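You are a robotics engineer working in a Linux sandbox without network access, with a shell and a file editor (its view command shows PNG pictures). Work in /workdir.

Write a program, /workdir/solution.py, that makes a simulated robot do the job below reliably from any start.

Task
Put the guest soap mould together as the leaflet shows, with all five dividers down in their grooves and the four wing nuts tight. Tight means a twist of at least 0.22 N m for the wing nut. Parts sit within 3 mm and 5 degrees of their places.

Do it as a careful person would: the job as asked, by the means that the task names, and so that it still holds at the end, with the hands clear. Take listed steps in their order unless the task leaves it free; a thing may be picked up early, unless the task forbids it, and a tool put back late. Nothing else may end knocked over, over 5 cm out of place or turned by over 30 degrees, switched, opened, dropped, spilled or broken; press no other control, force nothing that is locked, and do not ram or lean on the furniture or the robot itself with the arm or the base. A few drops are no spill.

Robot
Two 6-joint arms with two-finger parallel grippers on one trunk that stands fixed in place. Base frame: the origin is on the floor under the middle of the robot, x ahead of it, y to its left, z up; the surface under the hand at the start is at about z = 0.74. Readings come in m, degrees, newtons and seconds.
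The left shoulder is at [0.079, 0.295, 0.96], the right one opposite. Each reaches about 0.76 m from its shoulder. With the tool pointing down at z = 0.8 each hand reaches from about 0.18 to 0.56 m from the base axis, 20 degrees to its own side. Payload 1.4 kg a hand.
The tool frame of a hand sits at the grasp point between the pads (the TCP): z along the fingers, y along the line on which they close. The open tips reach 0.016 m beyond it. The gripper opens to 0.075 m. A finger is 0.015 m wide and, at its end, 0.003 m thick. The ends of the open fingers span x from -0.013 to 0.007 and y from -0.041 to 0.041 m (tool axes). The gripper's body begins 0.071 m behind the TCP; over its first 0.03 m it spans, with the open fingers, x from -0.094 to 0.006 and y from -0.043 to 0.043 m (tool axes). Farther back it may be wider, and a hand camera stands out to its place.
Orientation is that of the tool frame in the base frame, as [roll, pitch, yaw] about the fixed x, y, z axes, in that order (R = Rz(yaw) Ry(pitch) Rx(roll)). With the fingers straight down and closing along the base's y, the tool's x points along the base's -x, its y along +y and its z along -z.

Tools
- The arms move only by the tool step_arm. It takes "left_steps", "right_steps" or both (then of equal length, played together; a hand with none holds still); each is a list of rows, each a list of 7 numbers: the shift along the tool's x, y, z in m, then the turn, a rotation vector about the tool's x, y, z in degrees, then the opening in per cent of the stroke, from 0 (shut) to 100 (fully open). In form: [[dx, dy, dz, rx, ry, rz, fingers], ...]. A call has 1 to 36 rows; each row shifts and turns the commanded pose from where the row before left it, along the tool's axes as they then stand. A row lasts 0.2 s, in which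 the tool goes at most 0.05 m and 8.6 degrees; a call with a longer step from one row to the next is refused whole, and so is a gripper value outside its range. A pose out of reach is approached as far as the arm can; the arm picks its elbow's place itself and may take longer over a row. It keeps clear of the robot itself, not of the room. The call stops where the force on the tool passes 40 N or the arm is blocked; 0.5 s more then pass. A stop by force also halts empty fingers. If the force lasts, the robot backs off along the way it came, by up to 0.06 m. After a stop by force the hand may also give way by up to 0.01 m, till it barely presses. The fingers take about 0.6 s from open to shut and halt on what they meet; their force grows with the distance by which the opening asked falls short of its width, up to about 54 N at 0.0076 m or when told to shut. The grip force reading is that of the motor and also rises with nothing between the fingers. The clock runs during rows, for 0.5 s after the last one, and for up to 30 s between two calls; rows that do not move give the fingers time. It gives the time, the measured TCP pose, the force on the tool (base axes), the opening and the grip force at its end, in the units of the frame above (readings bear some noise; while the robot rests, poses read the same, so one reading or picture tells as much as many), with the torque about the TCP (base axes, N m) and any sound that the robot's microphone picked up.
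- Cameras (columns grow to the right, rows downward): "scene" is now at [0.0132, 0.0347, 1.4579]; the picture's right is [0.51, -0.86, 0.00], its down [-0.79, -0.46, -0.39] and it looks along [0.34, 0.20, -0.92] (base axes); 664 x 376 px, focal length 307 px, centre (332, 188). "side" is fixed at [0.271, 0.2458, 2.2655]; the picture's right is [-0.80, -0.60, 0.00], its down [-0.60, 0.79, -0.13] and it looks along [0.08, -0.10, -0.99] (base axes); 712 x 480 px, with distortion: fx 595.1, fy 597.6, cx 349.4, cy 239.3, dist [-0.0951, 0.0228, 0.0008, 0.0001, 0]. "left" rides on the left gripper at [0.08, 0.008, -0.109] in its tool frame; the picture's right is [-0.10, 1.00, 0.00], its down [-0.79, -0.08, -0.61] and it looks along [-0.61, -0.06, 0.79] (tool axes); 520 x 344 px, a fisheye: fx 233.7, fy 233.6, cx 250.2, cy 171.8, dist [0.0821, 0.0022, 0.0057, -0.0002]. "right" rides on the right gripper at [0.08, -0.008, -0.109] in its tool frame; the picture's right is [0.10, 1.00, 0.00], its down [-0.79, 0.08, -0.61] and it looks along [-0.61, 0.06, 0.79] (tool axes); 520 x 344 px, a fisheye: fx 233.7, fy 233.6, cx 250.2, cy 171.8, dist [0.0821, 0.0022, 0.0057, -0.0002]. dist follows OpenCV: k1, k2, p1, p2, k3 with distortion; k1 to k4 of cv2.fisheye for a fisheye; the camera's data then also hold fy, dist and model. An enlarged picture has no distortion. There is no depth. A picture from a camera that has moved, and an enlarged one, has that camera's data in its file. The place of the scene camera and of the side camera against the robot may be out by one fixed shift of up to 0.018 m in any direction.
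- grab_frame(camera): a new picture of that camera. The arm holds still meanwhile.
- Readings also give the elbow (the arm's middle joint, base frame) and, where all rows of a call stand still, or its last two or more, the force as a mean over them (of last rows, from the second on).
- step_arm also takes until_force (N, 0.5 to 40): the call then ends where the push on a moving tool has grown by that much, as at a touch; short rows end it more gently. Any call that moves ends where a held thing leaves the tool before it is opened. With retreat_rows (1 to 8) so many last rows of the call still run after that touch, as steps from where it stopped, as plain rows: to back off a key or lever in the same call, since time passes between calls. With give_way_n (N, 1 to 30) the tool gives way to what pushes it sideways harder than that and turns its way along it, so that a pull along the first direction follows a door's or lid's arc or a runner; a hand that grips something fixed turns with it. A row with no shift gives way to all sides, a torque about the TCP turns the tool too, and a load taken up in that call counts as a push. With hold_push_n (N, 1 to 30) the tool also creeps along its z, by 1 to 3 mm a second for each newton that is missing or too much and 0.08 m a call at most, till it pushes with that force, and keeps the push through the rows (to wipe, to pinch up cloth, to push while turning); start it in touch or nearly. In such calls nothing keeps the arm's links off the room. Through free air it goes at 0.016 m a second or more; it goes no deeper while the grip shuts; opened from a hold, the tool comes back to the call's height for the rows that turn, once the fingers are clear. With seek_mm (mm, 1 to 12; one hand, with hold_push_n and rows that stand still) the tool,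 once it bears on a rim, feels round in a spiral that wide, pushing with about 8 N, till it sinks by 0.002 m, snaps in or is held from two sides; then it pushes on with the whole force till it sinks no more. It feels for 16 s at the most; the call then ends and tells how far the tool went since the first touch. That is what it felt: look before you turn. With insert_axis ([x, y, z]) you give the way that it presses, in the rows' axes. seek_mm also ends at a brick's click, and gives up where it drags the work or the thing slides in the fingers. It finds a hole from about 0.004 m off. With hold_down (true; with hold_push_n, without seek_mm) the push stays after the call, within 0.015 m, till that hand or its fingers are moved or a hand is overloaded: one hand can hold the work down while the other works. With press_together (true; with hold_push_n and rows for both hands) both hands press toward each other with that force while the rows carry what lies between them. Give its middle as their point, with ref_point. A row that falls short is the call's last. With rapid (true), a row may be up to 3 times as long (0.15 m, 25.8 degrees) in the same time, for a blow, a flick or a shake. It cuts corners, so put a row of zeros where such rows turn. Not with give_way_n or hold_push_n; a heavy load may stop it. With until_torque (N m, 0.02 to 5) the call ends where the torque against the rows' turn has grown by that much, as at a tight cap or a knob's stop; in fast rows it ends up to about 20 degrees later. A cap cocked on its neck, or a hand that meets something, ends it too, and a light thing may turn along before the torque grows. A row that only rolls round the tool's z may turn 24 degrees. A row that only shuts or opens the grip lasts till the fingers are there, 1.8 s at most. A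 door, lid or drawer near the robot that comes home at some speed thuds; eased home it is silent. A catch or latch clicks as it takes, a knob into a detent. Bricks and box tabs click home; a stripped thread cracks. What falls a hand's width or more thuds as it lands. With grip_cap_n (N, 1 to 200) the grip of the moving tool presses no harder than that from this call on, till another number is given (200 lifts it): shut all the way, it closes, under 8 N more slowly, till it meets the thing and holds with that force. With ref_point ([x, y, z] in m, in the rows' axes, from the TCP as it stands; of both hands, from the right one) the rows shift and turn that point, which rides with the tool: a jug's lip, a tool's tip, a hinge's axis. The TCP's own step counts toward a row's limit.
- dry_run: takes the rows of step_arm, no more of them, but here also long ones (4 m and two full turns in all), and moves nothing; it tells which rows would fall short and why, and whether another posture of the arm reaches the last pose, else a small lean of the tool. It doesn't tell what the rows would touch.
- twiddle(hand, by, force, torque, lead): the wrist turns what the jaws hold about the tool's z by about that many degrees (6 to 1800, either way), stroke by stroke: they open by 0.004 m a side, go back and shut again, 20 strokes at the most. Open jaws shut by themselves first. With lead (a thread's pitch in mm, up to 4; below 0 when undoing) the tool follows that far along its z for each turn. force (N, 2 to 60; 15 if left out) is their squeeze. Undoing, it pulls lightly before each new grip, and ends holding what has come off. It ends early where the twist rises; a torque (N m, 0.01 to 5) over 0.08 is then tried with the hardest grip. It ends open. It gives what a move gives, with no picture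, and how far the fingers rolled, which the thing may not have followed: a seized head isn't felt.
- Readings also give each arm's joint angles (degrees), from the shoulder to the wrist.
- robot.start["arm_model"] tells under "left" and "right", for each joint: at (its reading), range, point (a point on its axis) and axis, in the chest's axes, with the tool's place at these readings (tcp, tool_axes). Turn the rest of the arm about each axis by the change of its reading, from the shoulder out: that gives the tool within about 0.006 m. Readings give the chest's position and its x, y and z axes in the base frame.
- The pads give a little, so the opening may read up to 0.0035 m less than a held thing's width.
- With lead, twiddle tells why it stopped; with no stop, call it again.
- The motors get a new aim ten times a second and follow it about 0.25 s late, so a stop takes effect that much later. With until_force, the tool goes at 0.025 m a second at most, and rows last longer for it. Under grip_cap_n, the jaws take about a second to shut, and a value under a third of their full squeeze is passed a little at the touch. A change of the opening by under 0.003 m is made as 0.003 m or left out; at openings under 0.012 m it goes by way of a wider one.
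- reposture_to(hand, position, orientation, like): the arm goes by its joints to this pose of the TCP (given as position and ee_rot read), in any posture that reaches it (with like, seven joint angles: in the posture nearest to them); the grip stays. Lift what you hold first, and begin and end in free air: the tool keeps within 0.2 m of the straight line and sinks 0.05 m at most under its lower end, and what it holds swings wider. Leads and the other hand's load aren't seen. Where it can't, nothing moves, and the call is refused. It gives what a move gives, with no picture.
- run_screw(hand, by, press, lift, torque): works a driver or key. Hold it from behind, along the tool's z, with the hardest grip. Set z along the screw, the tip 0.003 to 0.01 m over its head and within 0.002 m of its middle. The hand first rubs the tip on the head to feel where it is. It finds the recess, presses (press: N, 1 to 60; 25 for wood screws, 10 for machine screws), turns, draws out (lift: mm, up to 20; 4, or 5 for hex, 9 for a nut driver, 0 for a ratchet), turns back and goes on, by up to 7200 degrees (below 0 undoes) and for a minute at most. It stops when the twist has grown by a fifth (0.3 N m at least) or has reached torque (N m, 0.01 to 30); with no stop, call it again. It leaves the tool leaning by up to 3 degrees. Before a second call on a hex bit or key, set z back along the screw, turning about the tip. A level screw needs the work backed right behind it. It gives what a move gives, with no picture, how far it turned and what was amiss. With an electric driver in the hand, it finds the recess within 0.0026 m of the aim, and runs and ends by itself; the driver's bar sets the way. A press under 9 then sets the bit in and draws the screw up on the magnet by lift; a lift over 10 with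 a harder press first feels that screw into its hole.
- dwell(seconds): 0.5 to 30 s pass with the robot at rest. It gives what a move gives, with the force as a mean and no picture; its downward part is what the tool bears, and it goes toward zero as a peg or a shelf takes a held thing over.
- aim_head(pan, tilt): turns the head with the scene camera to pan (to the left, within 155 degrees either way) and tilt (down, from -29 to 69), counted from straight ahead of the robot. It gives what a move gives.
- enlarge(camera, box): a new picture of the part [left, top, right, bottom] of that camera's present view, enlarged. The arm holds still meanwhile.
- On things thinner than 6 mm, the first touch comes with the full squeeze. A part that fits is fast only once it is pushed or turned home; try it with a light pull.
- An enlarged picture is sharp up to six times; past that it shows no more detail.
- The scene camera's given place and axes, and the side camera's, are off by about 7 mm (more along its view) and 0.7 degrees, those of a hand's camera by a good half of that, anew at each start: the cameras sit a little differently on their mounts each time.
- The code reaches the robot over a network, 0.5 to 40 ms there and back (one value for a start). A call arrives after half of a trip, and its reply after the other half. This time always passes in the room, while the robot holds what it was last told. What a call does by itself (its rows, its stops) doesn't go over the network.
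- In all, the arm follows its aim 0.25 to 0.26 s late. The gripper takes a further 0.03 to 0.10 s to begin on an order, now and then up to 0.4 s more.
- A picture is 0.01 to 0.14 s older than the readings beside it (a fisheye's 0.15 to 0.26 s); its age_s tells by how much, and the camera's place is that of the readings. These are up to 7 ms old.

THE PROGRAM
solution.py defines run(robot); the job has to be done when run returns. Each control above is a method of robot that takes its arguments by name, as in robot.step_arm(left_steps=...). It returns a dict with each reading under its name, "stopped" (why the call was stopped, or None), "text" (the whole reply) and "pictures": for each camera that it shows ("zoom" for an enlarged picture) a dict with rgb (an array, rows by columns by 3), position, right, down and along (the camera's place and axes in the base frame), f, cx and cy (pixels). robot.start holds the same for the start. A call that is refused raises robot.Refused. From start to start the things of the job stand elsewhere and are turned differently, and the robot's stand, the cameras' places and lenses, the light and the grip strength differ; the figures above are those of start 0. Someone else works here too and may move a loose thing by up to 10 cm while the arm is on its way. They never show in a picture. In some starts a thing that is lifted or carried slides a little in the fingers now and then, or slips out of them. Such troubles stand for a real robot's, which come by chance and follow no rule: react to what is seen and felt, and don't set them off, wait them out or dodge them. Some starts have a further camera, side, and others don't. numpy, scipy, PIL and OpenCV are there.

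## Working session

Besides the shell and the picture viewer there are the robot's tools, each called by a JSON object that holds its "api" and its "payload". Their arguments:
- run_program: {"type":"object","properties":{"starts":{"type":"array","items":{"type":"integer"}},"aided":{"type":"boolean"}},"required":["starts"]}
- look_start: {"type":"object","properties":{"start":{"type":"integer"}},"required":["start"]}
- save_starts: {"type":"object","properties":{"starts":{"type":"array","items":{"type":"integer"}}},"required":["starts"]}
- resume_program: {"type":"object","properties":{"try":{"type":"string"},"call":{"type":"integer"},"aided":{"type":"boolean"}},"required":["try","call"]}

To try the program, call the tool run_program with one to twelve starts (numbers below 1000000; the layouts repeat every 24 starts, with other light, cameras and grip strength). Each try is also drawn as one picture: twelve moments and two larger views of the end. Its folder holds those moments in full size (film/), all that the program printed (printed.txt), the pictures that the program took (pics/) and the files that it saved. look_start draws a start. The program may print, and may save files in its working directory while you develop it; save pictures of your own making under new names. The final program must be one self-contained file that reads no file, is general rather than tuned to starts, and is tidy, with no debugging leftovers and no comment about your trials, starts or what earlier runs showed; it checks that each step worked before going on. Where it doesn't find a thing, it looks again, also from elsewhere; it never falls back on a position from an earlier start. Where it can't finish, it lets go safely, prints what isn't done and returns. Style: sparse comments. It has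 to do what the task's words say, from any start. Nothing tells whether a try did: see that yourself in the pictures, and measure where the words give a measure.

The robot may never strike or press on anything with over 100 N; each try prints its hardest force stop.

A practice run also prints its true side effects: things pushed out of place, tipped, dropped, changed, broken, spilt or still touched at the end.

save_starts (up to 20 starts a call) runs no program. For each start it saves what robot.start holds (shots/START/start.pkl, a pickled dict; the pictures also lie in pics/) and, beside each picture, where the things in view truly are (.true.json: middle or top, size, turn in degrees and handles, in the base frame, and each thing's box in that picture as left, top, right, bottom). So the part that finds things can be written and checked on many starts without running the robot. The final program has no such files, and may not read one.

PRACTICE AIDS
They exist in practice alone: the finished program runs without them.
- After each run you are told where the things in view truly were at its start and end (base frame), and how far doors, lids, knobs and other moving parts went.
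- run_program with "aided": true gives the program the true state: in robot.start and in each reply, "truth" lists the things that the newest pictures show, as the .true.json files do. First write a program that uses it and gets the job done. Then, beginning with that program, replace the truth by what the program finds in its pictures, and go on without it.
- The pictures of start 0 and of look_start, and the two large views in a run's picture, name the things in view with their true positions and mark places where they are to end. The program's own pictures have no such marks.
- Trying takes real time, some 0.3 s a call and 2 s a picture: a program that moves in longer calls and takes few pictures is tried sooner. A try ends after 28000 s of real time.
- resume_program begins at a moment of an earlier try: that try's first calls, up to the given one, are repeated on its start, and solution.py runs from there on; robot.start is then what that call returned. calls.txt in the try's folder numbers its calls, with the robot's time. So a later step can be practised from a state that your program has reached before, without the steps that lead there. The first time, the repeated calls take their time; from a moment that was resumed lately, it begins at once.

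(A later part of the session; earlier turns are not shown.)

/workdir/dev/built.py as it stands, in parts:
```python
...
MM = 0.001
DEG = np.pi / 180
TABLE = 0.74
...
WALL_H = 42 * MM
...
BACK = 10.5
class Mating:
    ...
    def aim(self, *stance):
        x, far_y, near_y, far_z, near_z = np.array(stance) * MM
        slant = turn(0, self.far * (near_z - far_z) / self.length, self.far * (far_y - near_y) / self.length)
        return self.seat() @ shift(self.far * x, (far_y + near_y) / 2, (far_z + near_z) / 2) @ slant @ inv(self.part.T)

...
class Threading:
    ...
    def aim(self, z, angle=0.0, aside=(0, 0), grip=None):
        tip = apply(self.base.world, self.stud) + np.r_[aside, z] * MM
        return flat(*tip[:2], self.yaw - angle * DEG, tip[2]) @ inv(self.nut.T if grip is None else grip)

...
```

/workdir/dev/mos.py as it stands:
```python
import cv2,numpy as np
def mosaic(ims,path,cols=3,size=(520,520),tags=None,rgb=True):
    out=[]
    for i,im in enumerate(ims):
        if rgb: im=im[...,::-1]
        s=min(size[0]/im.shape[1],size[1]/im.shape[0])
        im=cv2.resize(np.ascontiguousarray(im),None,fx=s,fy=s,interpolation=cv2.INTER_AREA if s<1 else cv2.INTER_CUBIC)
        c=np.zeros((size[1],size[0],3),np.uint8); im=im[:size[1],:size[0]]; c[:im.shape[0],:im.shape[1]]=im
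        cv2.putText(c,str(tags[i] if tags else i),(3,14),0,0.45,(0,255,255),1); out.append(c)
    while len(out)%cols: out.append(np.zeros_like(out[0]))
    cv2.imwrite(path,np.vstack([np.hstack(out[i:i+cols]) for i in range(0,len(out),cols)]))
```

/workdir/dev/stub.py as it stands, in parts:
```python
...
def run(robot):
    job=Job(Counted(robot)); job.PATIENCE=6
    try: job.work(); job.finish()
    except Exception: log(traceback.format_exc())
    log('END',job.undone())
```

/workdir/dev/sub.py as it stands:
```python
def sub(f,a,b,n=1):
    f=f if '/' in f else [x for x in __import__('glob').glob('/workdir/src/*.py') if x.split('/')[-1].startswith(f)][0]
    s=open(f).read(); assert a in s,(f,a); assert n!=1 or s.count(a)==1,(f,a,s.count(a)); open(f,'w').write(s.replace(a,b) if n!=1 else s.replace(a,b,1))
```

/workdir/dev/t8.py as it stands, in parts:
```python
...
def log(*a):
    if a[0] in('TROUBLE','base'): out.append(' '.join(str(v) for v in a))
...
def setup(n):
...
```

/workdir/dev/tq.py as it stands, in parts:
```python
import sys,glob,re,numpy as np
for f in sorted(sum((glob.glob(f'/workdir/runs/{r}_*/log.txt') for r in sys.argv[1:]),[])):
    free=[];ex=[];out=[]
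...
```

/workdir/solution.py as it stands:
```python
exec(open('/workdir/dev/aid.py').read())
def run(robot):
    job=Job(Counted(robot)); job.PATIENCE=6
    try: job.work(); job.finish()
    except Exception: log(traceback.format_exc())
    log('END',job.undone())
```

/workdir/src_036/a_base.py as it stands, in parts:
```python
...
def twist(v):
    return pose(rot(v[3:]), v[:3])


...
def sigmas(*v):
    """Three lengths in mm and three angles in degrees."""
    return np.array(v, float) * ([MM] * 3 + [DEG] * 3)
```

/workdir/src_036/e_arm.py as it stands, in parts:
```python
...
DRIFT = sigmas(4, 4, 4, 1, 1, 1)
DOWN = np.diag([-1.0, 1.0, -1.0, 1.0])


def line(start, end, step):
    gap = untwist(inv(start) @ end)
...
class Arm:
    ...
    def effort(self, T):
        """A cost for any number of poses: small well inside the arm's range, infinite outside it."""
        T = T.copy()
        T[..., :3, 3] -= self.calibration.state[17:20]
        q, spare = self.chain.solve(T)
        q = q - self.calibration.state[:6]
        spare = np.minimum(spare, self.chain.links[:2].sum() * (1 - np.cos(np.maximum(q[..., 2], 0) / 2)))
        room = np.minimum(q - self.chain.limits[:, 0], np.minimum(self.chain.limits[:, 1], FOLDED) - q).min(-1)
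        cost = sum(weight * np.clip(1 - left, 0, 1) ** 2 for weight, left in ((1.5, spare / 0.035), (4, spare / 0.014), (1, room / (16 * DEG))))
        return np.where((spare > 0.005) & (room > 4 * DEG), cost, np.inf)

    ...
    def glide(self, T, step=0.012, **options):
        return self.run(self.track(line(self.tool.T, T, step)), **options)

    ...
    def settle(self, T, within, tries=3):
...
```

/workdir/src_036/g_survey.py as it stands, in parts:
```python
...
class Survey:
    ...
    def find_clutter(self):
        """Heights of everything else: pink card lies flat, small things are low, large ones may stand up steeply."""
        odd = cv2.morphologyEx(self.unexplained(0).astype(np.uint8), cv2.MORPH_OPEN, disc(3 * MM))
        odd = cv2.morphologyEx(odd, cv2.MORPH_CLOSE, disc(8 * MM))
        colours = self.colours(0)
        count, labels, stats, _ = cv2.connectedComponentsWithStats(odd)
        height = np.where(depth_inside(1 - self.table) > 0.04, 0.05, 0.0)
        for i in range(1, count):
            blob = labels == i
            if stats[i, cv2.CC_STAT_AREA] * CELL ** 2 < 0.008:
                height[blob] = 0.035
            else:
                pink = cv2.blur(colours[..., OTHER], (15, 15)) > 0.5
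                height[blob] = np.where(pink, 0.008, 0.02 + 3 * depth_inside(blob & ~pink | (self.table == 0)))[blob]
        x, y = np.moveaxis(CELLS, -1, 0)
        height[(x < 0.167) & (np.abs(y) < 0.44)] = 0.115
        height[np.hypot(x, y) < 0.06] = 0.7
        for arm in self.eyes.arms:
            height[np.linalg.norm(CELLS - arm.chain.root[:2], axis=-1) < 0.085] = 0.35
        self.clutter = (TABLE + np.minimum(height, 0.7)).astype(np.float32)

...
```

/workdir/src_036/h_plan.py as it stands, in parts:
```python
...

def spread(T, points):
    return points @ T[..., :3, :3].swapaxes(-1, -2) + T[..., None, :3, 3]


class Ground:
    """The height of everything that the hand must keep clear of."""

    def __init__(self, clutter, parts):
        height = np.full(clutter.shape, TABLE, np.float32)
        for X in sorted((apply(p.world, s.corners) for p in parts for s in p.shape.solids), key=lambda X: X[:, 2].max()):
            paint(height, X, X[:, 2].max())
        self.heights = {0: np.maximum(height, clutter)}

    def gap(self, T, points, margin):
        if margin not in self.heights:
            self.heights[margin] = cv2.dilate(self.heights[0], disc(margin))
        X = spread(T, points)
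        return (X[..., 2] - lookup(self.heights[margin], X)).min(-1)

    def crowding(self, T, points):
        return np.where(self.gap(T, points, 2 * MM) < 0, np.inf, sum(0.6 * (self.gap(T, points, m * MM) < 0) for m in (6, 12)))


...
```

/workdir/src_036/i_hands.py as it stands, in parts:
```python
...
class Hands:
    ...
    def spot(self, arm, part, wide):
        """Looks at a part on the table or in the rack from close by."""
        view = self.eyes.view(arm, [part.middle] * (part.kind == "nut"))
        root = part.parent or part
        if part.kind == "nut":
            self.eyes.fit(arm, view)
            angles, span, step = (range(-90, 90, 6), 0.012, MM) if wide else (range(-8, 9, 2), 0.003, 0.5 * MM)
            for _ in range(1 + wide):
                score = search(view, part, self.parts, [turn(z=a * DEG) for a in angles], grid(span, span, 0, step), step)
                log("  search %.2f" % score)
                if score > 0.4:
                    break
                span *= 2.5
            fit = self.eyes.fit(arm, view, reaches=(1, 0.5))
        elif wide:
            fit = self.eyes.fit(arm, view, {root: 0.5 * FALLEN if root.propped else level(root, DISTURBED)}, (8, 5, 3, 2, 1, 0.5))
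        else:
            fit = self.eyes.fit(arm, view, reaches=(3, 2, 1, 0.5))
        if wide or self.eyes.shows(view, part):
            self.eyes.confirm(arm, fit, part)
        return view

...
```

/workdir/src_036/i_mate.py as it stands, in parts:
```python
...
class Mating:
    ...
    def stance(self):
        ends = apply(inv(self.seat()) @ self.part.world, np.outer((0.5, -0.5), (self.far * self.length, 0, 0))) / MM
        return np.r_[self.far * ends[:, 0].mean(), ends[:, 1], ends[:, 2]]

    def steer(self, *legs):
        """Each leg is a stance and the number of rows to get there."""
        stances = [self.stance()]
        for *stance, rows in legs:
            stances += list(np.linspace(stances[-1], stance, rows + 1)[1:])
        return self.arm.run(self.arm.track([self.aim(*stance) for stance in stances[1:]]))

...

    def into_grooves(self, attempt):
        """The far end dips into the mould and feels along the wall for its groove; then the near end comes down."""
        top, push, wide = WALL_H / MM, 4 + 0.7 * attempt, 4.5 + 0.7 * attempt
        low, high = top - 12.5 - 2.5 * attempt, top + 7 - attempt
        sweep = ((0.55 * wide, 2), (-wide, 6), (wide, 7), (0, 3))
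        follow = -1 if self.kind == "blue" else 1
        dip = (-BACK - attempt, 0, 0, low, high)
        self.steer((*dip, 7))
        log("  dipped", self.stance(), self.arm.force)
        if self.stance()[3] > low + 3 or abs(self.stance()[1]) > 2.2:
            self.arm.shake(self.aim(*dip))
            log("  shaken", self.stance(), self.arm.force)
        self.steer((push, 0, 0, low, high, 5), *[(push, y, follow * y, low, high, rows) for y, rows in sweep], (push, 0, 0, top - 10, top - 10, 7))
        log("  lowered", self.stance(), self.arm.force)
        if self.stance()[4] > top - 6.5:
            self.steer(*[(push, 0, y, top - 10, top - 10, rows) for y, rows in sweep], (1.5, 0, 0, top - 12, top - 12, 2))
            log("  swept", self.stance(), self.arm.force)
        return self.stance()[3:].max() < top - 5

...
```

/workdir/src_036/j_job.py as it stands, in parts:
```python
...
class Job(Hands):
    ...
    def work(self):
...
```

```bash
cd /workdir && for f in runs/036_*/log.txt; do awk '/MOVE/{k=($4~/^blue/); if(k) print FILENAME,$4,$5,$6,$7,$8} k&&/TRUE-model|dipped|shaken|lowered|swept/{ if($3=="TRUE-model"){sub(/.*after/,"   true");print} else {$1="";$2="";sub(/\] \[.*/,"]");print}}' $f; done | sed 's/runs\/036_//; s/\/log.txt//' | awk '/^start/{printf "\n%s",$0;next} /true/{printf "\n%s",$0;next} {printf " |%s",$0}' | sed -E 's/(\.[0-9])[0-9]/\1/g; s/ +/ /g' | cut -c1-200
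```

```text
start49 blue>1 r c1.3 dx0 l-18
 true [-0.2 0.3 0.1 0.1 1.2 7. 5.9] | dipped [-9.5 1.5 1.3 31.6 50.3] | lowered [ 1.9 -1.5 -1.0 29.0 30.9]
start49 blue>0 r c1.6 dx0 l-18
 true [-0.6 -0.8 1.1 0.7 1.6 6. 5.6] | dipped [-6.7 4.6 4.1 44.9 61.2] | shaken [-5.8 4.1 3.6 45.3 61.5] | lowered [ 3.7 4.1 3.3 42.5 41.6] | swept [ 2.9 3.9 3.7 42.4 40.8]
 true [-0.6 -1. 1.1 0.7 1.6 6. 5.6] | dipped [-10.8 0.7 0.6 32.1 52.3] | shaken [-11.8 0.0 -0.2 25.0 46.3] | lowered [19.5 16.8 16.8 51.7 43.6] | swept [ 1.0 0.6 0.7 27.7 28.7 ]
start49 blue>2 r c1.8 dx44 l-18
 true [-1.2 -0.8 1.3 1.9 1.1 5. 5.4] | dipped [-8.9 1.2 1.2 31.3 50.3] | lowered [ 2.9 0.7 0.6 40.3 40.5] | swept [ 2.3 0.1 0.1 38.8 38.3]
 true [-1.7 -1. 1.1 2.4 1.3 5. 5.2] | dipped [-6.2 5.3 4.8 43.7 60.8] | shaken [-3.9 5.2 4.8 44.0 60.5 ] | lowered [ 3.6 4.7 4.0 47.5 47.3] | swept [ 3.7 4.1 4.3 41.8 40.2]
 true [-1.7 -0.3 1. 2.3 1.2 5. 5.1] | dipped [-13.2 0.3 -0.0 26.6 49.3] | lowered [ 2.1 -0.3 -0.4 29.2 31.5]
start54 blue>1 r c1.7 dx44 l-18
 true [-1.1 -0.4 0.3 -0.5 0.1 6. 5.4] | dipped [-9.0 2.1 1.5 45.8 62.6] | shaken [-4.8 4.7 4.4 45.6 61.5] | lowered [ 3.4 5.7 4.9 49.4 48.8] | swept [ 2.5 4.5 4.9 42.8 41.3]
 true [ 0.1 -0.1 0.1 -0.2 -0.9 5. 5. ] | dipped [-11.8 0.9 0.8 27.9 48.3] | lowered [ 0.9 0.3 0.0 26.9 28.4 ]
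start54 blue>0 r c2.8 dx36 l-26
 true [-1.8 -1.1 0.7 1.3 0.6 5. 5.4] | dipped [-10.6 1.3 0.7 36.4 55.4] | shaken [-10.1 0.8 0.5 31.2 50.8] | lowered [ 2.1 2.1 1.9 39.7 41.4 ] | swept [ 2.6 3.3 3.8 41.8 40.6]
 true [-1.8 -1. 1.3 1.4 0.4 5. 5.1] | dipped [-12. 0.3 -0.2 27.9 48.5] | lowered [ 1.6 1.3 0.6 27.3 28.9]
start54 blue>2 l c3.8 dx44 l-34
 true [-1.3 -1. 1. 1.2 1.1 5. 5.1] | dipped [-12.5 0.6 0.7 27.1 47.5] | lowered [ 2.9 1.5 0.7 32.4 32.6 ]
start55 blue>0 l c1.6 dx44 l-18
 true [-1.8 -1.1 2.1 2.9 0.7 5. 5.6] | dipped [-8.9 -0.8 -0.8 31.1 49.2] | lowered [ 2.1 0.1 -0.7 31.5 32.0]
start55 blue>1 l c2.4 dx36 l-26
 true [-1.8 0.2 0.8 1.7 0.8 5. 5.1] | dipped [-8.4 -1.4 -0.7 31.1 50. ] | lowered [ 2.2 1.0 0.2 32.4 33.3]
start55 blue>2 l c2.9 dx36 l-34
 true [-3.6 -0.4 1.9 2.8 2. 5. 5.5] | dipped [-9.7 0.4 0.3 29.3 48.7] | lowered [ 3.3 -0.2 -0.0 31.6 32.3 ]
start57 blue>1 r c1.1 dx0 l-10
 true [0.1 0.7 1.2 1.2 2.1 6. 5.2] | dipped [-8.6 1.3 1.0 37.0 55.3 ] | shaken [-10.6 -0.2 -0.2 29.3 48.9] | lowered [ 1.8 -0.8 -0.8 30.3 31.4]
start57 blue>0 r c1.3 dx0 l-18
 true [0.1 0.5 1.6 0.9 2.2 6. 5.4] | dipped [-11.1 0.7 0.4 29.4 48.6] | lowered [ 2.1 0.8 0.8 37.8 39.4 ] | swept [ 2.0 1.0 2.1 39.3 39.3]
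 true [ 0. -0.4 0.9 1.1 1.7 6. 5.3] | dipped [-11.3 0.2 -0.3 27.6 47.8] | lowered [ 2.4 -0.0 -0.0 27.7 29.5]
start57 blue>2 r c1.7 dx44 l-18
 true [-0.7 -0.5 1.6 3.1 1.4 5. 5.4] | dipped [-9.9 1.9 1.6 36.2 54.7] | shaken [-9.9 0.1 0.1 31.2 50.4] | lowered [ 2.6 0.0 0.0 30.3 31.6]
start71 blue>1 r c1.2 dx0 l-10
 true [ 0.3 1.1 0.4 -0.1 -0.2 6. 5.6] | dipped [-7.4 1.7 1.7 34.0 51.6] | shaken [-10.8 -0.2 -0.3 29.6 49.2] | lowered [ 1.7 -1.3 -0.7 28.7 29.9]
start71 blue>0 r c1.3 dx0 l-18
 true [-0.2 0.1 0.6 -0. 1.2 6. 5.4] | dipped [-6.5 4.2 3.6 44.9 61.2] | shaken [-5.8 3.8 3.5 45.1 61.2] | lowered [ 3.2 5.5 4.5 42.2 41.4] | swept [ 2.6 4.5 4.9 41.9 40.2]
 true [-0.2 0.6 0.2 0.7 0.7 5. 4.6] | dipped [-9.9 1.7 1.3 29.3 49. ] | lowered [ 1.3 -0.1 -0.4 27.5 29.3]
start71 blue>2 r c1.7 dx44 l-18
 true [-2.1 -0.3 1.5 1.8 1.6 5. 5.2] | dipped [-8.8 0.6 0.7 32.8 51.1] | shaken [-11.1 -0.6 -0.6 28.9 48.5] | lowered [ 2.3 0.1 -0.1 29.1 30.1]
start75 blue>1 r c1.6 dx44 l-18
 true [-2.3 0.6 2.5 3.7 1.5 4. 5.2] | dipped [-7.7 4. 3.6 42.5 59.5] | shaken [-5.4 3.7 3.3 42.8 59.0] | lowered [ 5.4 0.3 0.7 39.4 38.5] | swept [ 2.4 -0.3 -0.0 35.1 34.4]
start75 blue>0 r c2.2 dx44 l-18
 true [-1.2 0.6 0.6 2.1 0.4 5. 5.4] | dipped [-8.1 1.2 1.0 35.7 53.7] | shaken [-10.9 -0.8 -0.8 24.8 44.5] | lowered [ 2.5 -0.5 -1.0 27. 28.0]
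start75 blue>2 r c3.4 dx36 l-34
 true [-2. -0.1 1.6 2.2 0.6 5. 5.4] | dipped [-7.8 2.2 2.3 43.1 60.2] | shaken [-3.1 6.5 6.4 43.9 59.3] | lowered [ 4.8 3.4 2.9 41.8 41.0] | swept [ 4.4 4.7 4.6 41.5 39.9]
 true [-1.8 0.5 1.4 2.6 0.7 4. 5. ] | dipped [-11.2 -0.1 -0.0 27.2 47.7] | lowered [ 5.4 0.8 0.8 40.0 40.2] | swept [ 4.4 1.9 2.2 39.4 38. ]
 true [-0.9 0.4 1.4 1.9 0.3 5. 5.4] | dipped [-10.2 1.0 0.7 34.9 55.8] | shaken [-12.4 0.0 -0.5 24.3 47.1 ] | lowered [ 4.2 0.8 0.3 39.3 40.5] | swept [ 4.4 -0.4 0.5 38.9 37.6 ]
 true [-1.5 -0. 1.3 2.7 0.4 5. 5.2] | dipped [-7.3 4.6 4.4 42.3 61.4] | shaken [-3.9 6.1 6.2 42.5 60.5] | lowered [10.9 8.1 7.9 51.2 48.1 ] | swept [11.2 7.4 8.7 52.8 47.6]
 true [-1.1 0.6 1.7 3. 0.9 4. 5.2] | dipped [-10.3 -0.1 -0.2 32.5 51.1] | lowered [ 4.6 1.2 1.0 41.0 39.8] | swept [ 4.7 0.7 1.2 39.3 37.2]
 true [-1.7 0.3 1.6 3.2 1.4 5. 5.4] | dipped [-7.9 1.6 1.2 35.1 54.3] | shaken [-10.9 -0.9 -0.9 25.0 45.8] | lowered [ 3.8 -0.5 -0.4 29.6 30.6]
start87 blue>0 l c2.4 dx44 l-26
 true [-1.5 0.5 1.9 3.2 1.8 5. 5.3] | dipped [-10.8 0.6 0.6 29.1 48.1] | lowered [ 3.5 -0.2 -0.5 34.7 35.4]
start87 blue>2 l c3.2 dx36 l-34
 true [-2.7 1. 1.8 3. 1.1 4. 5. ] | dipped [-11.2 0.2 -0.0 29.9 49.3 ] | lowered [ 3.1 1.0 0.9 37.7 39.0] | swept [ 2.6 0.7 0.9 34.0 33.2]
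start87 blue>1 r c4.4 dx44 l-34
 true [-3.4 -0.5 2. 1.7 1.7 5. 5.6] | dipped [-7.8 -0.0 -0.2 38.2 56.9 ] | shaken [-11.3 2.1 1.8 27.9 48.4] | lowered [ 5.9 0.4 0.1 40.6 39.4] | swept [ 5.3 -0.2 -0.5 39.9 38.9]
 true [-3.1 -0.9 1.7 2. 1.8 5. 5.2] | dipped [-6.6 -3.3 -2.9 42.1 59.6] | shaken [-3.9 -4.7 -4.5 42.2 59.2] | lowered [16.5 -6.8 -6.7 52.5 47.1] | swept [14.9 -5.7 -6.2 53.4 47.1]
 true [-2.9 -0.3 2. 1.7 2.6 5. 4.7] | dipped [-6.2 -4.1 -3.8 42.0 60.2] | shaken [-2.3 -5.8 -5.4 41.9 59.1] | lowered [ 3.6 -1.6 -0.8 40.0 39.9] | swept [ 6.4 -3.4 -2.8 41.5 38.5]
 true [-4.3 0. 2.3 2. 2.3 6. 5.4] | dipped [-6.6 -3.7 -3.5 41.5 61.1] | shaken [-2.7 -4.7 -4.7 41.8 59.5] | lowered [ 5.0 1.3 1.1 29.6 31.4]
start89 blue>1 r c1.3 dx0 l-18
 true [-0.7 -0.4 -0.1 -0. 0.6 6. 5.3] | dipped [-10.4 1.5 1.2 30.3 48.9] | lowered [ 1.5 0.3 0.0 27.3 28.9]
start89 blue>0 r c1.6 dx44 l-18
 true [-1.5 -0.5 1.3 2.6 1.3 5. 5.3] | dipped [-8.6 1.5 1.1 32.6 51.2] | shaken [-11.5 -1.0 -0.8 27.3 47.3] | lowered [ 2.4 0.3 -0.0 28.0 29.8]
start89 blue>2 r c2.6 dx44 l-26
 true [-2.2 -1.1 1.6 2.8 0.2 5. 5.9] | dipped [-8.3 0.9 1.0 37.1 55.8] | shaken [-9.7 0.2 0.1 33.9 53.1 ] | lowered [ 2.4 0.4 0.3 31.2 32.0]
```

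```bash
cd /workdir && grep -n "def \|^[A-Z_, ]* = " src/a_base.py | cut -c1-150; grep -n "yellow\|blue" src/b_shapes.py | cut -c1-220; cat dev/sub.py; cat dev/drop.py
```

```text
13:MM = 0.001
14:DEG = np.pi / 180
15:TABLE = 0.74
16:HANDS = ("left", "right")
17:UP = np.array([0.0, 0.0, 1.0])
34:def rot(v):
38:def rotvec(R):
42:def pose(R=None, p=None):
43:    T = np.eye(4)
51:def shift(x=0.0, y=0.0, z=0.0):
55:def turn(x=0.0, y=0.0, z=0.0):
59:def flat(x, y, yaw, z=TABLE):
63:def inv(T):
67:def apply(T, X):
71:def twist(v):
75:def untwist(T):
79:def yaw_of(T):
83:def wrap(a, period=2 * np.pi):
87:def unit(v):
91:def nearest_rotation(M):
96:def blend(A, B, t):
100:def sigmas(*v):
205:              yellow=divider("long divider", YELLOW, 177, (-CELL_X, 0, CELL_X), True),
206:              blue=divider("short divider", BLUE, 132.9, (-CELL_Y, CELL_Y), False))
def sub(f,a,b,n=1):
    f=f if '/' in f else [x for x in __import__('glob').glob('/workdir/src/*.py') if x.split('/')[-1].startswith(f)][0]
    s=open(f).read(); assert a in s,(f,a); assert n!=1 or s.count(a)==1,(f,a,s.count(a)); open(f,'w').write(s.replace(a,b) if n!=1 else s.replace(a,b,1))
exec(open('/workdir/dev/aid.py').read())
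def practise(robot,cp,seed,n,kind='bar',lo=0.55):
    job=restore(Counted(robot),cp); rng=np.random.default_rng(seed); left=[n]; _deliver=Job.deliver
    def deliver(self,move):
        if move.part.kind==kind and (move.slot is not None or lo<0.5):
            if not left[0]: raise SystemExit
            left[0]-=1; arm=move.arm; part=move.part
            goal=(Mating(self.eyes,move).hover() if kind!='nut' else Threading(self.eyes,move).aim(14)) if move.slot is not None else shift(z=0.02)@move.goal@inv(part.T)
            goal=shift(*rng.normal(0,0.012,2))@goal@turn(z=rng.normal(0,0.2))
            poses=self.route(arm,goal); k=max(int(len(poses)*rng.uniform(lo,1.0)),3); poses=poses[:k]
            arm.along([poses[0]],0.012,list(poses[2:-1:2])+[poses[-1]],[poses[-1]]); arm.held=None; part.attach(None); part.lost=True
            log('DROP at',part.middle*1000); arm.jaws(0.06); raise Lost('dropped on purpose')
        return _deliver(self,move)
    Job.deliver=deliver
    _stock=Job.take_stock
    def stock(self):
        _stock(self); log('  truth',[(t['centre'],t.get('yaw'),t.get('tilt'),t['foot_top_z']) for t in TRUTH if KEY.get(t['name'])==kind])
    Job.take_stock=stock
    unsure=False; bad=0
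    try:
        for _ in range(60):
            try:
                if unsure or any(p.lost for p in job.parts): job.take_stock()
                unsure=False; job.step()
            except Trouble as e:
                log('TROUBLE',e.args[0]); unsure=True; bad=0 if 'purpose' in e.args[0] else bad+1
                if bad>2: break
                if isinstance(e,Stuck): job.place=None
                elif job.move: job.planner.discourage(job.move) if bad else None
    except SystemExit: pass
    except Exception: log(traceback.format_exc())
    log('END')
```

```bash
cd /workdir && cat > /tmp/e.py <<'E'
exec(open('/workdir/dev/sub.py').read())
sp='''def spread(T, points):
    return points @ T[..., :3, :3].swapaxes(-1, -2) + T[..., None, :3, 3]


'''
sub('h_p',sp,'')
sub('a_b','def twist(v):',sp+'def twist(v):')
sub('e_a','''DOWN = np.diag([-1.0, 1.0, -1.0, 1.0])
''','''DOWN = np.diag([-1.0, 1.0, -1.0, 1.0])
PLATFORM = np.array([0.166, 0.44, 0.852])
KNUCKLES = np.array([(x, k * y, z) for x, y, z in ((-0.094, 0.043, -0.071), (0.006, 0.043, -0.071), (0.097, 0.02, -0.096)) for k in (-1, 1)])
''')
sub('e_a','''        cost = sum(weight * np.clip(1 - left, 0, 1) ** 2 for weight, left in ((1.5, spare / 0.035), (4, spare / 0.014), (1, room / (16 * DEG))))
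        return np.where((spare > 0.005) & (room > 4 * DEG), cost, np.inf)''','''        clear = (spread(T, KNUCKLES) - PLATFORM)[..., ::2].max(-1).min(-1)
        margins = (1.5, spare / 0.035), (4, spare / 0.014), (1, room / (16 * DEG)), (6, (clear - 0.01) / 0.022)
        cost = sum(weight * np.clip(1 - left, 0, 1) ** 2 for weight, left in margins)
        return np.where((spare > 0.005) & (room > 4 * DEG) & (clear > 0.01), cost, np.inf)''')
sub('g_s','''height[(x < 0.167) & (np.abs(y) < 0.44)] = 0.115''','''height[(x < PLATFORM[0]) & (np.abs(y) < PLATFORM[1])] = PLATFORM[2] + 0.005 - TABLE''')
sub('i_h','if score > 0.4:','if score > 0.25:')
sub('i_m','''    def into_grooves(self, attempt):
        """The far end dips into the mould and feels along the wall for its groove; then the near end comes down."""
        top, push, wide = WALL_H / MM, 4 + 0.7 * attempt, 4.5 + 0.7 * attempt
        low, high = top - 12.5 - 2.5 * attempt, top + 7 - attempt
        sweep = ((0.55 * wide, 2), (-wide, 6), (wide, 7), (0, 3))
        follow = -1 if self.kind == "blue" else 1
        dip = (-BACK - attempt, 0, 0, low, high)
        self.steer((*dip, 7))
''','''    def into_slots(self, x, far, near):
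        """Zigzags down to a slanting stance, so that the lower edge finds the slots of the long dividers."""
        rise = self.entry + 3 - np.interp(0.25, (0, 1), (far, near))
        above = self.aim(x, 0, 0, far + rise, near + rise)
        self.arm.glide(above, 0.003)
        self.arm.settle(above, sigmas(2.5, 0.9, 2.5, 1.5, 1.5, 0.6), 3)
        log("  over slots", self.stance())
        zigzag = (0, 4, 2), (2, 6, 2), (-2.4, 7.5, 5), (2.4, 9.5, 5), (-1.2, 13, 4)
        self.steer(*[(x, y, y, far + rise - sunk, near + rise - sunk, rows) for y, sunk, rows in zigzag], (x, 0, 0, far, near, 3))

    def into_grooves(self, attempt):
        """The far end dips into the mould and feels along the wall for its groove; then the near end comes down."""
        top, push, wide = WALL_H / MM, 4 + 0.7 * attempt, 4.5 + 0.7 * attempt
        low, high = top - 12.5 - 2.5 * attempt, top + 7 - attempt
        sweep = ((0.55 * wide, 2), (-wide, 6), (wide, 7), (0, 3))
        dip = (-BACK - attempt, 0, 0, low, high)
        if self.kind == "blue":
            follow, sunk = -1, top - 16
            self.into_slots(dip[0], low, high)
        else:
            follow, sunk = 1, top - 10
            self.steer((*dip, 7))
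''')
sub('i_m','(push, 0, 0, top - 10, top - 10, 7))','(push, 0, 0, sunk, top - 10, 7))')
sub('i_m','[(push, 0, y, top - 10, top - 10, rows) for y, rows in sweep]','[(push, 0, y, sunk, top - 10, rows) for y, rows in sweep]')
E
python3 /tmp/e.py && python3 dev/build.py && (timeout 560 python3 dev/t8.py a 23 3 9 > /tmp/t8a.txt 2>&1 & timeout 560 python3 dev/t8.py a 1 6 22 > /tmp/t8b.txt 2>&1; wait); cut -c1-400 /tmp/t8a.txt /tmp/t8b.txt
```

```text
never used: ['WHITE']
undefined: set() lines 2512 longest 160
23 178s  [ 0.37  0.07 90.77] bar RELAY r c3.6 dx10 l-10 | bar RELAY r c6.6 dx10 l-26 | nut RELAY l c3.7 dx0 l0 | nut RELAY l c4.2 dx0 l-20 | L50 | R50 | L90 | L90 | base [  0.35 -11.72   0.     0.     0.    -2.16] | long RELAY l c3.2 dx0 l-10 | nut RELAY r c4.5 dx0 l0
3 160s  [  0.36   0.11 102.23] bar RELAY l c4.3 dx10 l-10 | bar RELAY l c8.1 dx10 l-18 OVER0.50 | nut RELAY l c3.8 dx0 l-12 | nut RELAY l c4.4 dx-1 l-15 | L90 | long RELAY l c4.9 dx55 l-18 | nut RELAY l c4.5 dx-1 l0 | L90 | L90 | L42 | blue>1 r c1.3 dx0 l-18 VOID1
9 110s  [ 0.35  0.08 87.77] bar RELAY r c3.5 dx10 l-10 | bar RELAY l c6.6 dx-10 l-10 OVER0.32 | nut RELAY l c3.8 dx0 l-12 | R50 | L90 | L90 | L90 | L38 | long RELAY l c3.1 dx0 l-10 | short RELAY l c3.0 dx12 l-10 | nut RELAY r c3.9 dx-1 l0 | nut RELAY r c5.7 dx12 l-48
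1 133s  [ 0.41  0.03 90.7 ] bar RELAY l c7.1 dx10 l-10 OVER0.72 | bar RELAY l c9.5 dx-10 l-10 OVER0.53 | nut RELAY r c3.4 dx0 l-12 | nut RELAY r c3.5 dx0 l-12 | R90 | L90 | L79 | long RELAY l c3.2 dx0 l-10 | short>1 l c5.1 dx32 l-10 tip20/0 | blue>2 r c1.5 dx0 l-18 VOID1 | nut RELAY r c8.6 dx12 l-48 tip0/18
6 159s  [ 0.38  0.12 91.96] bar RELAY r c5.1 dx52 l-26 | bar RELAY l c8.5 dx10 l-10 OVER0.64 | nut RELAY l c3.3 dx0 l-12 | nut RELAY l c4.6 dx12 l0 | L90 | L90 | L45 | blue>0 r c2.7 dx44 l-26 VOID8 | blue>2 l c5.8 dx44 l-34 | nut RELAY r c3.9 dx0 l-12
22 122s  [ 0.35  0.16 79.96] bar RELAY l c4.1 dx10 l-10 | L90 | L62 | bar RELAY l c4.3 dx10 l-10 | nut RELAY r c4.0 dx12 l-12 | L70 | nut RELAY l c4.5 dx-5 l-38
```

```bash
cd /workdir && cat > /tmp/e.py <<'E'
exec(open('/workdir/dev/sub.py').read())
sp='''def spread(T, points):
    return points @ T[..., :3, :3].swapaxes(-1, -2) + T[..., None, :3, 3]


'''
sub('a_b',sp,'')
sub('h_p','class Ground:',sp+'class Ground:')
sub('e_a','[(x, k * y, z) for x, y, z in','[(x, k * y, z, 1) for x, y, z in')
sub('e_a','clear = (spread(T, KNUCKLES) - PLATFORM)[..., ::2].max(-1).min(-1)','clear = np.maximum(*(np.tensordot(KNUCKLES, T[..., i, :], (1, -1)) - PLATFORM[i] for i in (0, 2))).min(0)')
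E
python3 /tmp/e.py && python3 dev/build.py && (timeout 560 python3 dev/t8.py a 23 9 > /tmp/t8a.txt 2>&1 & timeout 560 python3 dev/t8.py a 1 6 > /tmp/t8b.txt 2>&1; wait); cut -c1-100 /tmp/t8a.txt /tmp/t8b.txt; ps aux --sort=-%cpu | head -4 | cut -c1-150
```

```text
never used: ['WHITE']
undefined: set() lines 2512 longest 160
23 170s  [ 0.37  0.07 90.77] bar RELAY r c3.6 dx10 l-10 | bar RELAY r c6.6 dx10 l-26 | nut RELAY l c
9 138s  [ 0.35  0.08 87.77] bar RELAY r c3.5 dx10 l-10 | bar RELAY l c6.6 dx-10 l-10 OVER0.32 | nut 
1 103s  [ 0.41  0.03 90.7 ] bar RELAY l c7.1 dx10 l-10 OVER0.72 | bar RELAY l c9.5 dx-10 l-10 OVER0.
6 136s  [ 0.38  0.12 91.96] bar RELAY r c5.1 dx52 l-26 | bar RELAY l c8.5 dx10 l-10 OVER0.64 | nut R
USER       PID %CPU %MEM    VSZ   RSS TTY      STAT START   TIME COMMAND
root      9672  0.5  0.0      0     0 ?        I    10:52   0:05 [kdamond.0]
root         1  0.3  0.3  64520 12556 ?        S<Ll Dec25   2:51 /process_api --firecracker-init --addr 0.0.0.0:2024 --max-ws-buffer-size 32768 --bloc
```

```bash
cd /workdir && cat > /tmp/p.py <<'E'
import sys; sys.argv=['x']
exec(open('/workdir/dev/t8.py').read())
import cProfile,pstats
rng=np.random.default_rng(9); j=setup(9); t0=time.time()
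cProfile.run('j.work()','/tmp/prof'); print(time.time()-t0)
pstats.Stats('/tmp/prof').sort_stats('tottime').print_stats(8)
E
python3 /tmp/p.py | cut -c1-150 | tail -18; head -12 src/a_base.py; nproc
```

```text
Sat Dec 26 11:11:48 2026    /tmp/prof

         7448447 function calls (7444862 primitive calls) in 148.479 seconds

   Ordered by: internal time
   List reduced from 338 to 8 due to restriction <8>

   ncalls  tottime  percall  cumtime  percall filename:lineno(function)
    28142   26.719    0.001   26.828    0.001 /workdir/src/h_plan.py:24(spread)
    29868   26.135    0.001   41.072    0.001 /workdir/src/g_survey.py:12(lookup)
    10680   18.046    0.002   20.986    0.002 /workdir/src/d_chain.py:39(solve)
     9470    6.817    0.001   39.472    0.004 /workdir/src/e_arm.py:117(effort)
    82550    5.656    0.000    5.656    0.000 {Rodrigues}
   115188    4.952    0.000    4.952    0.000 {method 'astype' of 'numpy.ndarray' objects}
   149212    4.805    0.000    4.805    0.000 {method 'reduce' of 'numpy.ufunc' objects}


"""Assembles the guest soap mould with both arms, guided by model fits to the camera pictures."""
from contextlib import suppress
from functools import cached_property, lru_cache
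from itertools import product

import cv2
import numpy as np
from scipy.ndimage import label
from scipy.optimize import linear_sum_assignment
from scipy.spatial import ConvexHull
from scipy.spatial.transform import Rotation

2
```

```bash
cd /workdir && cat dev/lib.py | cut -c1-200; mv src src_new && cp -r src_036 src && timeout 250 python3 dev/t8.py a 9 | cut -c1-60; rm -rf src && mv src_new src && timeout 250 python3 dev/t8.py a 9 | cut -c1-60
```

```text
import glob,pickle,json,sys,os,time
for _f in sorted(glob.glob('/workdir/src/*.py')): exec(compile(open(_f).read(),_f,'exec'))
sys.path.insert(0,'/workdir/dev')
from mos import mosaic
np.set_printoptions(precision=2,suppress=True,linewidth=200)
def truth(s):
    T={}
    for f in glob.glob(f'/workdir/shots/{s%24}/pics/*.true.json'):
        for t in json.load(open(f))['things']: T[(t['name'],tuple(t['centre']))]=t
    return [T[k] for k in sorted(T)]
KEY={'mould base':'base','long mould wall':'long','short mould wall':'short','clamp bar':'bar','long divider':'yellow','short divider':'blue','wing nut':'nut'}
def true_parts(things,S):
    out=[]
    for t in things:
        k=KEY[t['name']]
        if k in S: out.append(Node(flat(*t['centre'][:2],t['yaw']*DEG,t['foot_top_z'][0]),S[k]))
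    return out
def draw(fit,picture,z=2):
    im=cv2.resize(np.clip(picture.rgb,0,255).astype(np.uint8),None,fx=z,fy=z,interpolation=cv2.INTER_CUBIC)
    for m in fit.matches:
        if m['picture'] is not picture: continue
        uv=picture.project(apply(inv(m['view'].camera.world)@m['part'].world,m['X']))
        ok=(m['worth']>0.15)&(np.abs(m['error'])<np.hypot(0.8,0.5*MM*m['scale']))
        for p,o,r in zip(uv,ok,m['rim']):
            cv2.circle(im,tuple(int(v) for v in ((p+0.5)*z-0.5)*16),16,((0,255,0) if r else (0,255,255)) if o else ((255,0,0) if r else (255,0,255)),-1,cv2.LINE_AA,4)
    return im
PAL=np.array([(0,90,0),(120,120,120),(255,170,80),(130,40,20),(255,255,0),(0,80,255),(255,0,255),(255,255,255),(0,0,0),(0,0,0)],np.float32)
def classmap(p):
    c=p.classify(p.rgb).copy(); c[...,GREY]-=c[...,WHITE]+c[...,BLACK]; c[...,STEEL]=0
    return np.clip(c@PAL,0,255).astype(np.uint8)
def add_rack(parts,S):
    dv=[p for p in parts if 'divider' in p.shape.name]
    c=np.mean([p.T[:3,3] for p in dv],0); parts.append(Node(flat(c[0],c[1],yaw_of(dv[0].T)),S['rack'])); return parts
def group_shots(o):
    G=[]
    for tag,r,p in o:
        if p.get('model')=='fisheye': G.append([p])
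        else: G[-1].append(p)
    return G
S=SHAPES
def wire(im,picture,Tc,part,z=1,col=(255,0,0),others=None):
    e=visible_edges(part,View(Node(Tc),[]),others or [part]); uv=picture.project(apply(inv(Tc)@part.world,e['X']))
    for p in uv[picture.inside(uv)]: cv2.circle(im,tuple(int(v) for v in ((p+0.5)*z-0.5)*16),16,col,-1,cv2.LINE_AA,4)
def hull(im,picture,Tc,T,solid,z=1,col=(255,255,0)):
    c=solid.corners; X=np.vstack([c[i]+(c[j]-c[i])*np.linspace(0,1,8)[:,None] for i in range(len(c)) for j in range(i)])
    uv=picture.project(apply(inv(Tc)@T,X)); h=cv2.convexHull(np.clip((uv+0.5)*z-0.5,-9999,9999).astype(np.float32)); cv2.polylines(im,[(h*16).astype(np.int32)],True,col,1,cv2.LINE_AA,4)
def bright(picture,z=1): return cv2.resize(np.clip(255*(picture.rgb/255.)**0.65,0,255).astype(np.uint8),None,fx=z,fy=z,interpolation=cv2.INTER_CUBIC)
def read_pose(r,h): return pose(Rotation.from_euler('xyz',r[h+'_ee_rot'],degrees=True).as_matrix(),r[h+'_position'])
MOUNT={}
_st=pickle.load(open('/workdir/shots/0/start.pkl','rb'))
for _h in HANDS: MOUNT[_h]=inv(read_pose(_st,_h))@Picture(_st['pictures'][_h]).given
U=sigmas(1,1,1,1,1,1)
9 159s  [ 0.35  0.08 87.77] bar RELAY r c3.5 dx10 l-10 | bar
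9 139s  [ 0.35  0.08 87.77] bar RELAY r c3.5 dx10 l-10 | bar
```

```bash
cd /workdir && python3 dev/build.py && cp dev/built.py solution.py && cp -r src src_037
```

```text
never used: ['WHITE']
undefined: set() lines 2512 longest 160
```

{"api": "run_program", "payload": {"starts": [96,98,100,101]}}

```text
start 96: the program ran to its end; ended at 2139 s after 974 calls; force stops 0; side effects: gm long1 on the floor; picture: runs/037_start96/film.png
truly, at the start (base frame, m): mould base middle [0.442, 0.121, 0.783], turned -95.0 degrees; long mould wall middle [0.577, 0.408, 0.761], turned 26.0 degrees; short mould wall middle [0.306, 0.439, 0.761], turned -172.0 degrees; clamp bar middle [0.252, 0.156, 0.747], turned -87.0 degrees; long mould wall middle [0.32, 0.311, 0.761], turned 173.0 degrees; short mould wall middle [0.288, 0.5, 0.761], turned 3.0 degrees; clamp bar middle [0.307, 0.13, 0.747], turned -89.0 degrees; long divider middle [0.501, -0.039, 0.771], turned -1.0 degrees; long divider middle [0.5, -0.074, 0.771], turned -1.0 degrees; short divider middle [0.5, -0.109, 0.771], turned -1.0 degrees; short divider middle [0.499, -0.144, 0.771], turned -1.0 degrees; short divider middle [0.499, -0.179, 0.771], turned -1.0 degrees; wing nut middle [0.361, -0.067, 0.749], turned 155.0 degrees; wing nut middle [0.355, -0.139, 0.749], turned -99.0 degrees; wing nut middle [0.581, 0.019, 0.749], turned -132.0 degrees; wing nut middle [0.294, -0.086, 0.749], turned -4.0 degrees
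truly, at the end (base frame, m): mould base middle [0.343, 0.102, 0.783], turned -86.0 degrees; long mould wall middle [0.271, 0.097, 0.781], turned -87.0 degrees; short mould wall middle [0.337, 0.192, 0.781], turned -177.0 degrees; clamp bar middle [0.35, -0.006, 0.809], turned -176.0 degrees; long mould wall middle [0.415, 0.106, 0.781], turned 93.0 degrees; short mould wall middle [0.349, 0.011, 0.781], turned 3.0 degrees; clamp bar middle [0.337, 0.209, 0.809], turned 3.0 degrees; long divider middle [0.322, 0.1, 0.785], turned 94.0 degrees; long divider middle [-0.162, -0.518, 0.001], turned -12.0 degrees; short divider middle [0.346, 0.058, 0.785], turned 4.0 degrees; short divider middle [0.343, 0.101, 0.785], turned 4.0 degrees; short divider middle [0.34, 0.145, 0.785], turned 3.0 degrees; wing nut middle [0.264, 0.205, 0.826], turned -170.0 degrees; wing nut middle [0.278, -0.01, 0.826], turned -82.0 degrees; wing nut middle [0.421, -0.002, 0.826], turned 5.0 degrees; wing nut middle [0.408, 0.214, 0.826], turned 48.0 degrees

start 98: the program ran to its end; ended at 1560 s after 710 calls; force stops 0; side effects: none; picture: runs/037_start98/film.png
truly, at the start (base frame, m): mould base middle [0.484, 0.087, 0.783], turned 82.0 degrees; long mould wall middle [0.449, 0.258, 0.761], turned -177.0 degrees; short mould wall middle [0.371, 0.422, 0.761], turned 168.0 degrees; clamp bar middle [0.243, -0.068, 0.747], turned -93.0 degrees; long mould wall middle [0.42, 0.322, 0.761], turned 170.0 degrees; short mould wall middle [0.212, 0.289, 0.761], turned -86.0 degrees; clamp bar middle [0.313, 0.113, 0.747], turned -101.0 degrees; long divider middle [0.436, -0.12, 0.771], turned 23.0 degrees; long divider middle [0.449, -0.153, 0.771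], turned 23.0 degrees; short divider middle [0.463, -0.185, 0.771], turned 23.0 degrees; short divider middle [0.477, -0.217, 0.771], turned 23.0 degrees; short divider middle [0.49, -0.249, 0.771], turned 23.0 degrees; wing nut middle [0.363, -0.241, 0.749], turned 96.0 degrees; wing nut middle [0.32, -0.106, 0.749], turned 104.0 degrees; wing nut middle [0.305, -0.159, 0.749], turned -120.0 degrees; wing nut middle [0.261, -0.24, 0.749], turned -97.0 degrees
truly, at the end (base frame, m): mould base middle [0.389, 0.066, 0.783], turned 80.0 degrees; long mould wall middle [0.461, 0.054, 0.781], turned 80.0 degrees; short mould wall middle [0.407, 0.156, 0.781], turned 170.0 degrees; clamp bar middle [0.37, -0.039, 0.809], turned -10.0 degrees; long mould wall middle [0.318, 0.08, 0.781], turned -100.0 degrees; short mould wall middle [0.374, -0.023, 0.781], turned -10.0 degrees; clamp bar middle [0.408, 0.173, 0.809], turned -10.0 degrees; long divider middle [0.369, 0.07, 0.785], turned 80.0 degrees; long divider middle [0.411, 0.063, 0.785], turned 80.0 degrees; short divider middle [0.382, 0.024, 0.785], turned -10.0 degrees; short divider middle [0.39, 0.066, 0.785], turned -10.0 degrees; short divider middle [0.398, 0.11, 0.785], turned -10.0 degrees; wing nut middle [0.299, -0.027, 0.826], turned 83.0 degrees; wing nut middle [0.479, 0.16, 0.826], turned -169.0 degrees; wing nut middle [0.441, -0.053, 0.826], turned -111.0 degrees; wing nut middle [0.337, 0.185, 0.826], turned 22.0 degrees

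start 100: the program ran to its end; ended at 1586 s after 738 calls; force stops 0; side effects: none; picture: runs/037_start100/film.png
truly, at the start (base frame, m): mould base middle [0.436, 0.146, 0.783], turned -90.0 degrees; long mould wall middle [0.434, 0.305, 0.761], turned -176.0 degrees; short mould wall middle [0.382, 0.431, 0.761], turned -179.0 degrees; clamp bar middle [0.231, 0.108, 0.747], turned -83.0 degrees; long mould wall middle [0.43, 0.368, 0.761], turned 171.0 degrees; short mould wall middle [0.237, 0.297, 0.761], turned -50.0 degrees; clamp bar middle [0.3, 0.135, 0.747], turned -95.0 degrees; long divider middle [0.496, -0.048, 0.771], turned -12.0 degrees; long divider middle [0.488, -0.083, 0.771], turned -12.0 degrees; short divider middle [0.481, -0.117, 0.771], turned -12.0 degrees; short divider middle [0.474, -0.151, 0.771], turned -12.0 degrees; short divider middle [0.467, -0.185, 0.771], turned -12.0 degrees; wing nut middle [0.233, -0.114, 0.749], turned -91.0 degrees; wing nut middle [0.363, -0.106, 0.749], turned 141.0 degrees; wing nut middle [0.567, 0.007, 0.749], turned 149.0 degrees; wing nut middle [0.331, -0.012, 0.749], turned -87.0 degrees
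truly, at the end (base frame, m): mould base middle [0.342, 0.127, 0.783], turned -92.0 degrees; long mould wall middle [0.27, 0.129, 0.781], turned -92.0 degrees; short mould wall middle [0.345, 0.218, 0.781], turned 178.0 degrees; clamp bar middle [0.339, 0.018, 0.809], turned 178.0 degrees; long mould wall middle [0.415, 0.124, 0.781], turned 88.0 degrees; short mould wall middle [0.34, 0.036, 0.781], turned -2.0 degrees; clamp bar middle [0.345, 0.235, 0.809], turned -2.0 degrees; long divider middle [0.321, 0.127, 0.785], turned 88.0 degrees; long divider middle [0.364, 0.126, 0.785], turned 88.0 degrees; short divider middle [0.344, 0.17, 0.785], turned -2.0 degrees; short divider middle [0.342, 0.127, 0.785], turned -2.0 degrees; short divider middle [0.342, 0.083, 0.785], turned -2.0 degrees; wing nut middle [0.267, 0.021, 0.826], turned -88.0 degrees; wing nut middle [0.417, 0.232, 0.826], turned -146.0 degrees; wing nut middle [0.411, 0.017, 0.826], turned -174.0 degrees; wing nut middle [0.273, 0.237, 0.826], turned 18.0 degrees

start 101: the program ran to its end; ended at 1706 s after 776 calls; force stops 0; side effects: none; picture: runs/037_start101/film.png
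truly, at the start (base frame, m): mould base middle [0.524, 0.009, 0.783], turned -3.0 degrees; long mould wall middle [0.478, 0.196, 0.761], turned 173.0 degrees; short mould wall middle [0.3, 0.37, 0.761], turned 49.0 degrees; clamp bar middle [0.294, 0.058, 0.747], turned -99.0 degrees; long mould wall middle [0.497, 0.262, 0.761], turned 180.0 degrees; short mould wall middle [0.644, 0.305, 0.761], turned 173.0 degrees; clamp bar middle [0.357, 0.03, 0.747], turned -89.0 degrees; long divider middle [0.456, -0.127, 0.771], turned -16.0 degrees; long divider middle [0.447, -0.161, 0.771], turned -16.0 degrees; short divider middle [0.437, -0.194, 0.771], turned -16.0 degrees; short divider middle [0.427, -0.228, 0.771], turned -16.0 degrees; short divider middle [0.417, -0.261, 0.771], turned -16.0 degrees; wing nut middle [0.316, -0.172, 0.749], turned -27.0 degrees; wing nut middle [0.33, -0.1, 0.749], turned 37.0 degrees; wing nut middle [0.29, 0.259, 0.749], turned 0.0 degrees; wing nut middle [0.271, -0.24, 0.749], turned -2.0 degrees
truly, at the end (base frame, m): mould base middle [0.384, 0.021, 0.783], turned -4.0 degrees; long mould wall middle [0.39, 0.094, 0.781], turned 176.0 degrees; short mould wall middle [0.294, 0.029, 0.781], turned -94.0 degrees; clamp bar middle [0.492, 0.013, 0.809], turned -94.0 degrees; long mould wall middle [0.379, -0.051, 0.781], turned -4.0 degrees; short mould wall middle [0.476, 0.015, 0.781], turned 86.0 degrees; clamp bar middle [0.277, 0.029, 0.809], turned -94.0 degrees; long divider middle [0.387, 0.043, 0.785], turned -4.0 degrees; long divider middle [0.383, 0.0, 0.785], turned -4.0 degrees; short divider middle [0.385, 0.021, 0.785], turned 86.0 degrees; short divider middle [0.342, 0.025, 0.785], turned 86.0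 degrees; short divider middle [0.428, 0.019, 0.785], turned 86.0 degrees; wing nut middle [0.271, -0.042, 0.826], turned 80.0 degrees; wing nut middle [0.282, 0.101, 0.826], turned 165.0 degrees; wing nut middle [0.486, -0.059, 0.826], turned 71.0 degrees; wing nut middle [0.497, 0.085, 0.826], turned -168.0 degrees
```

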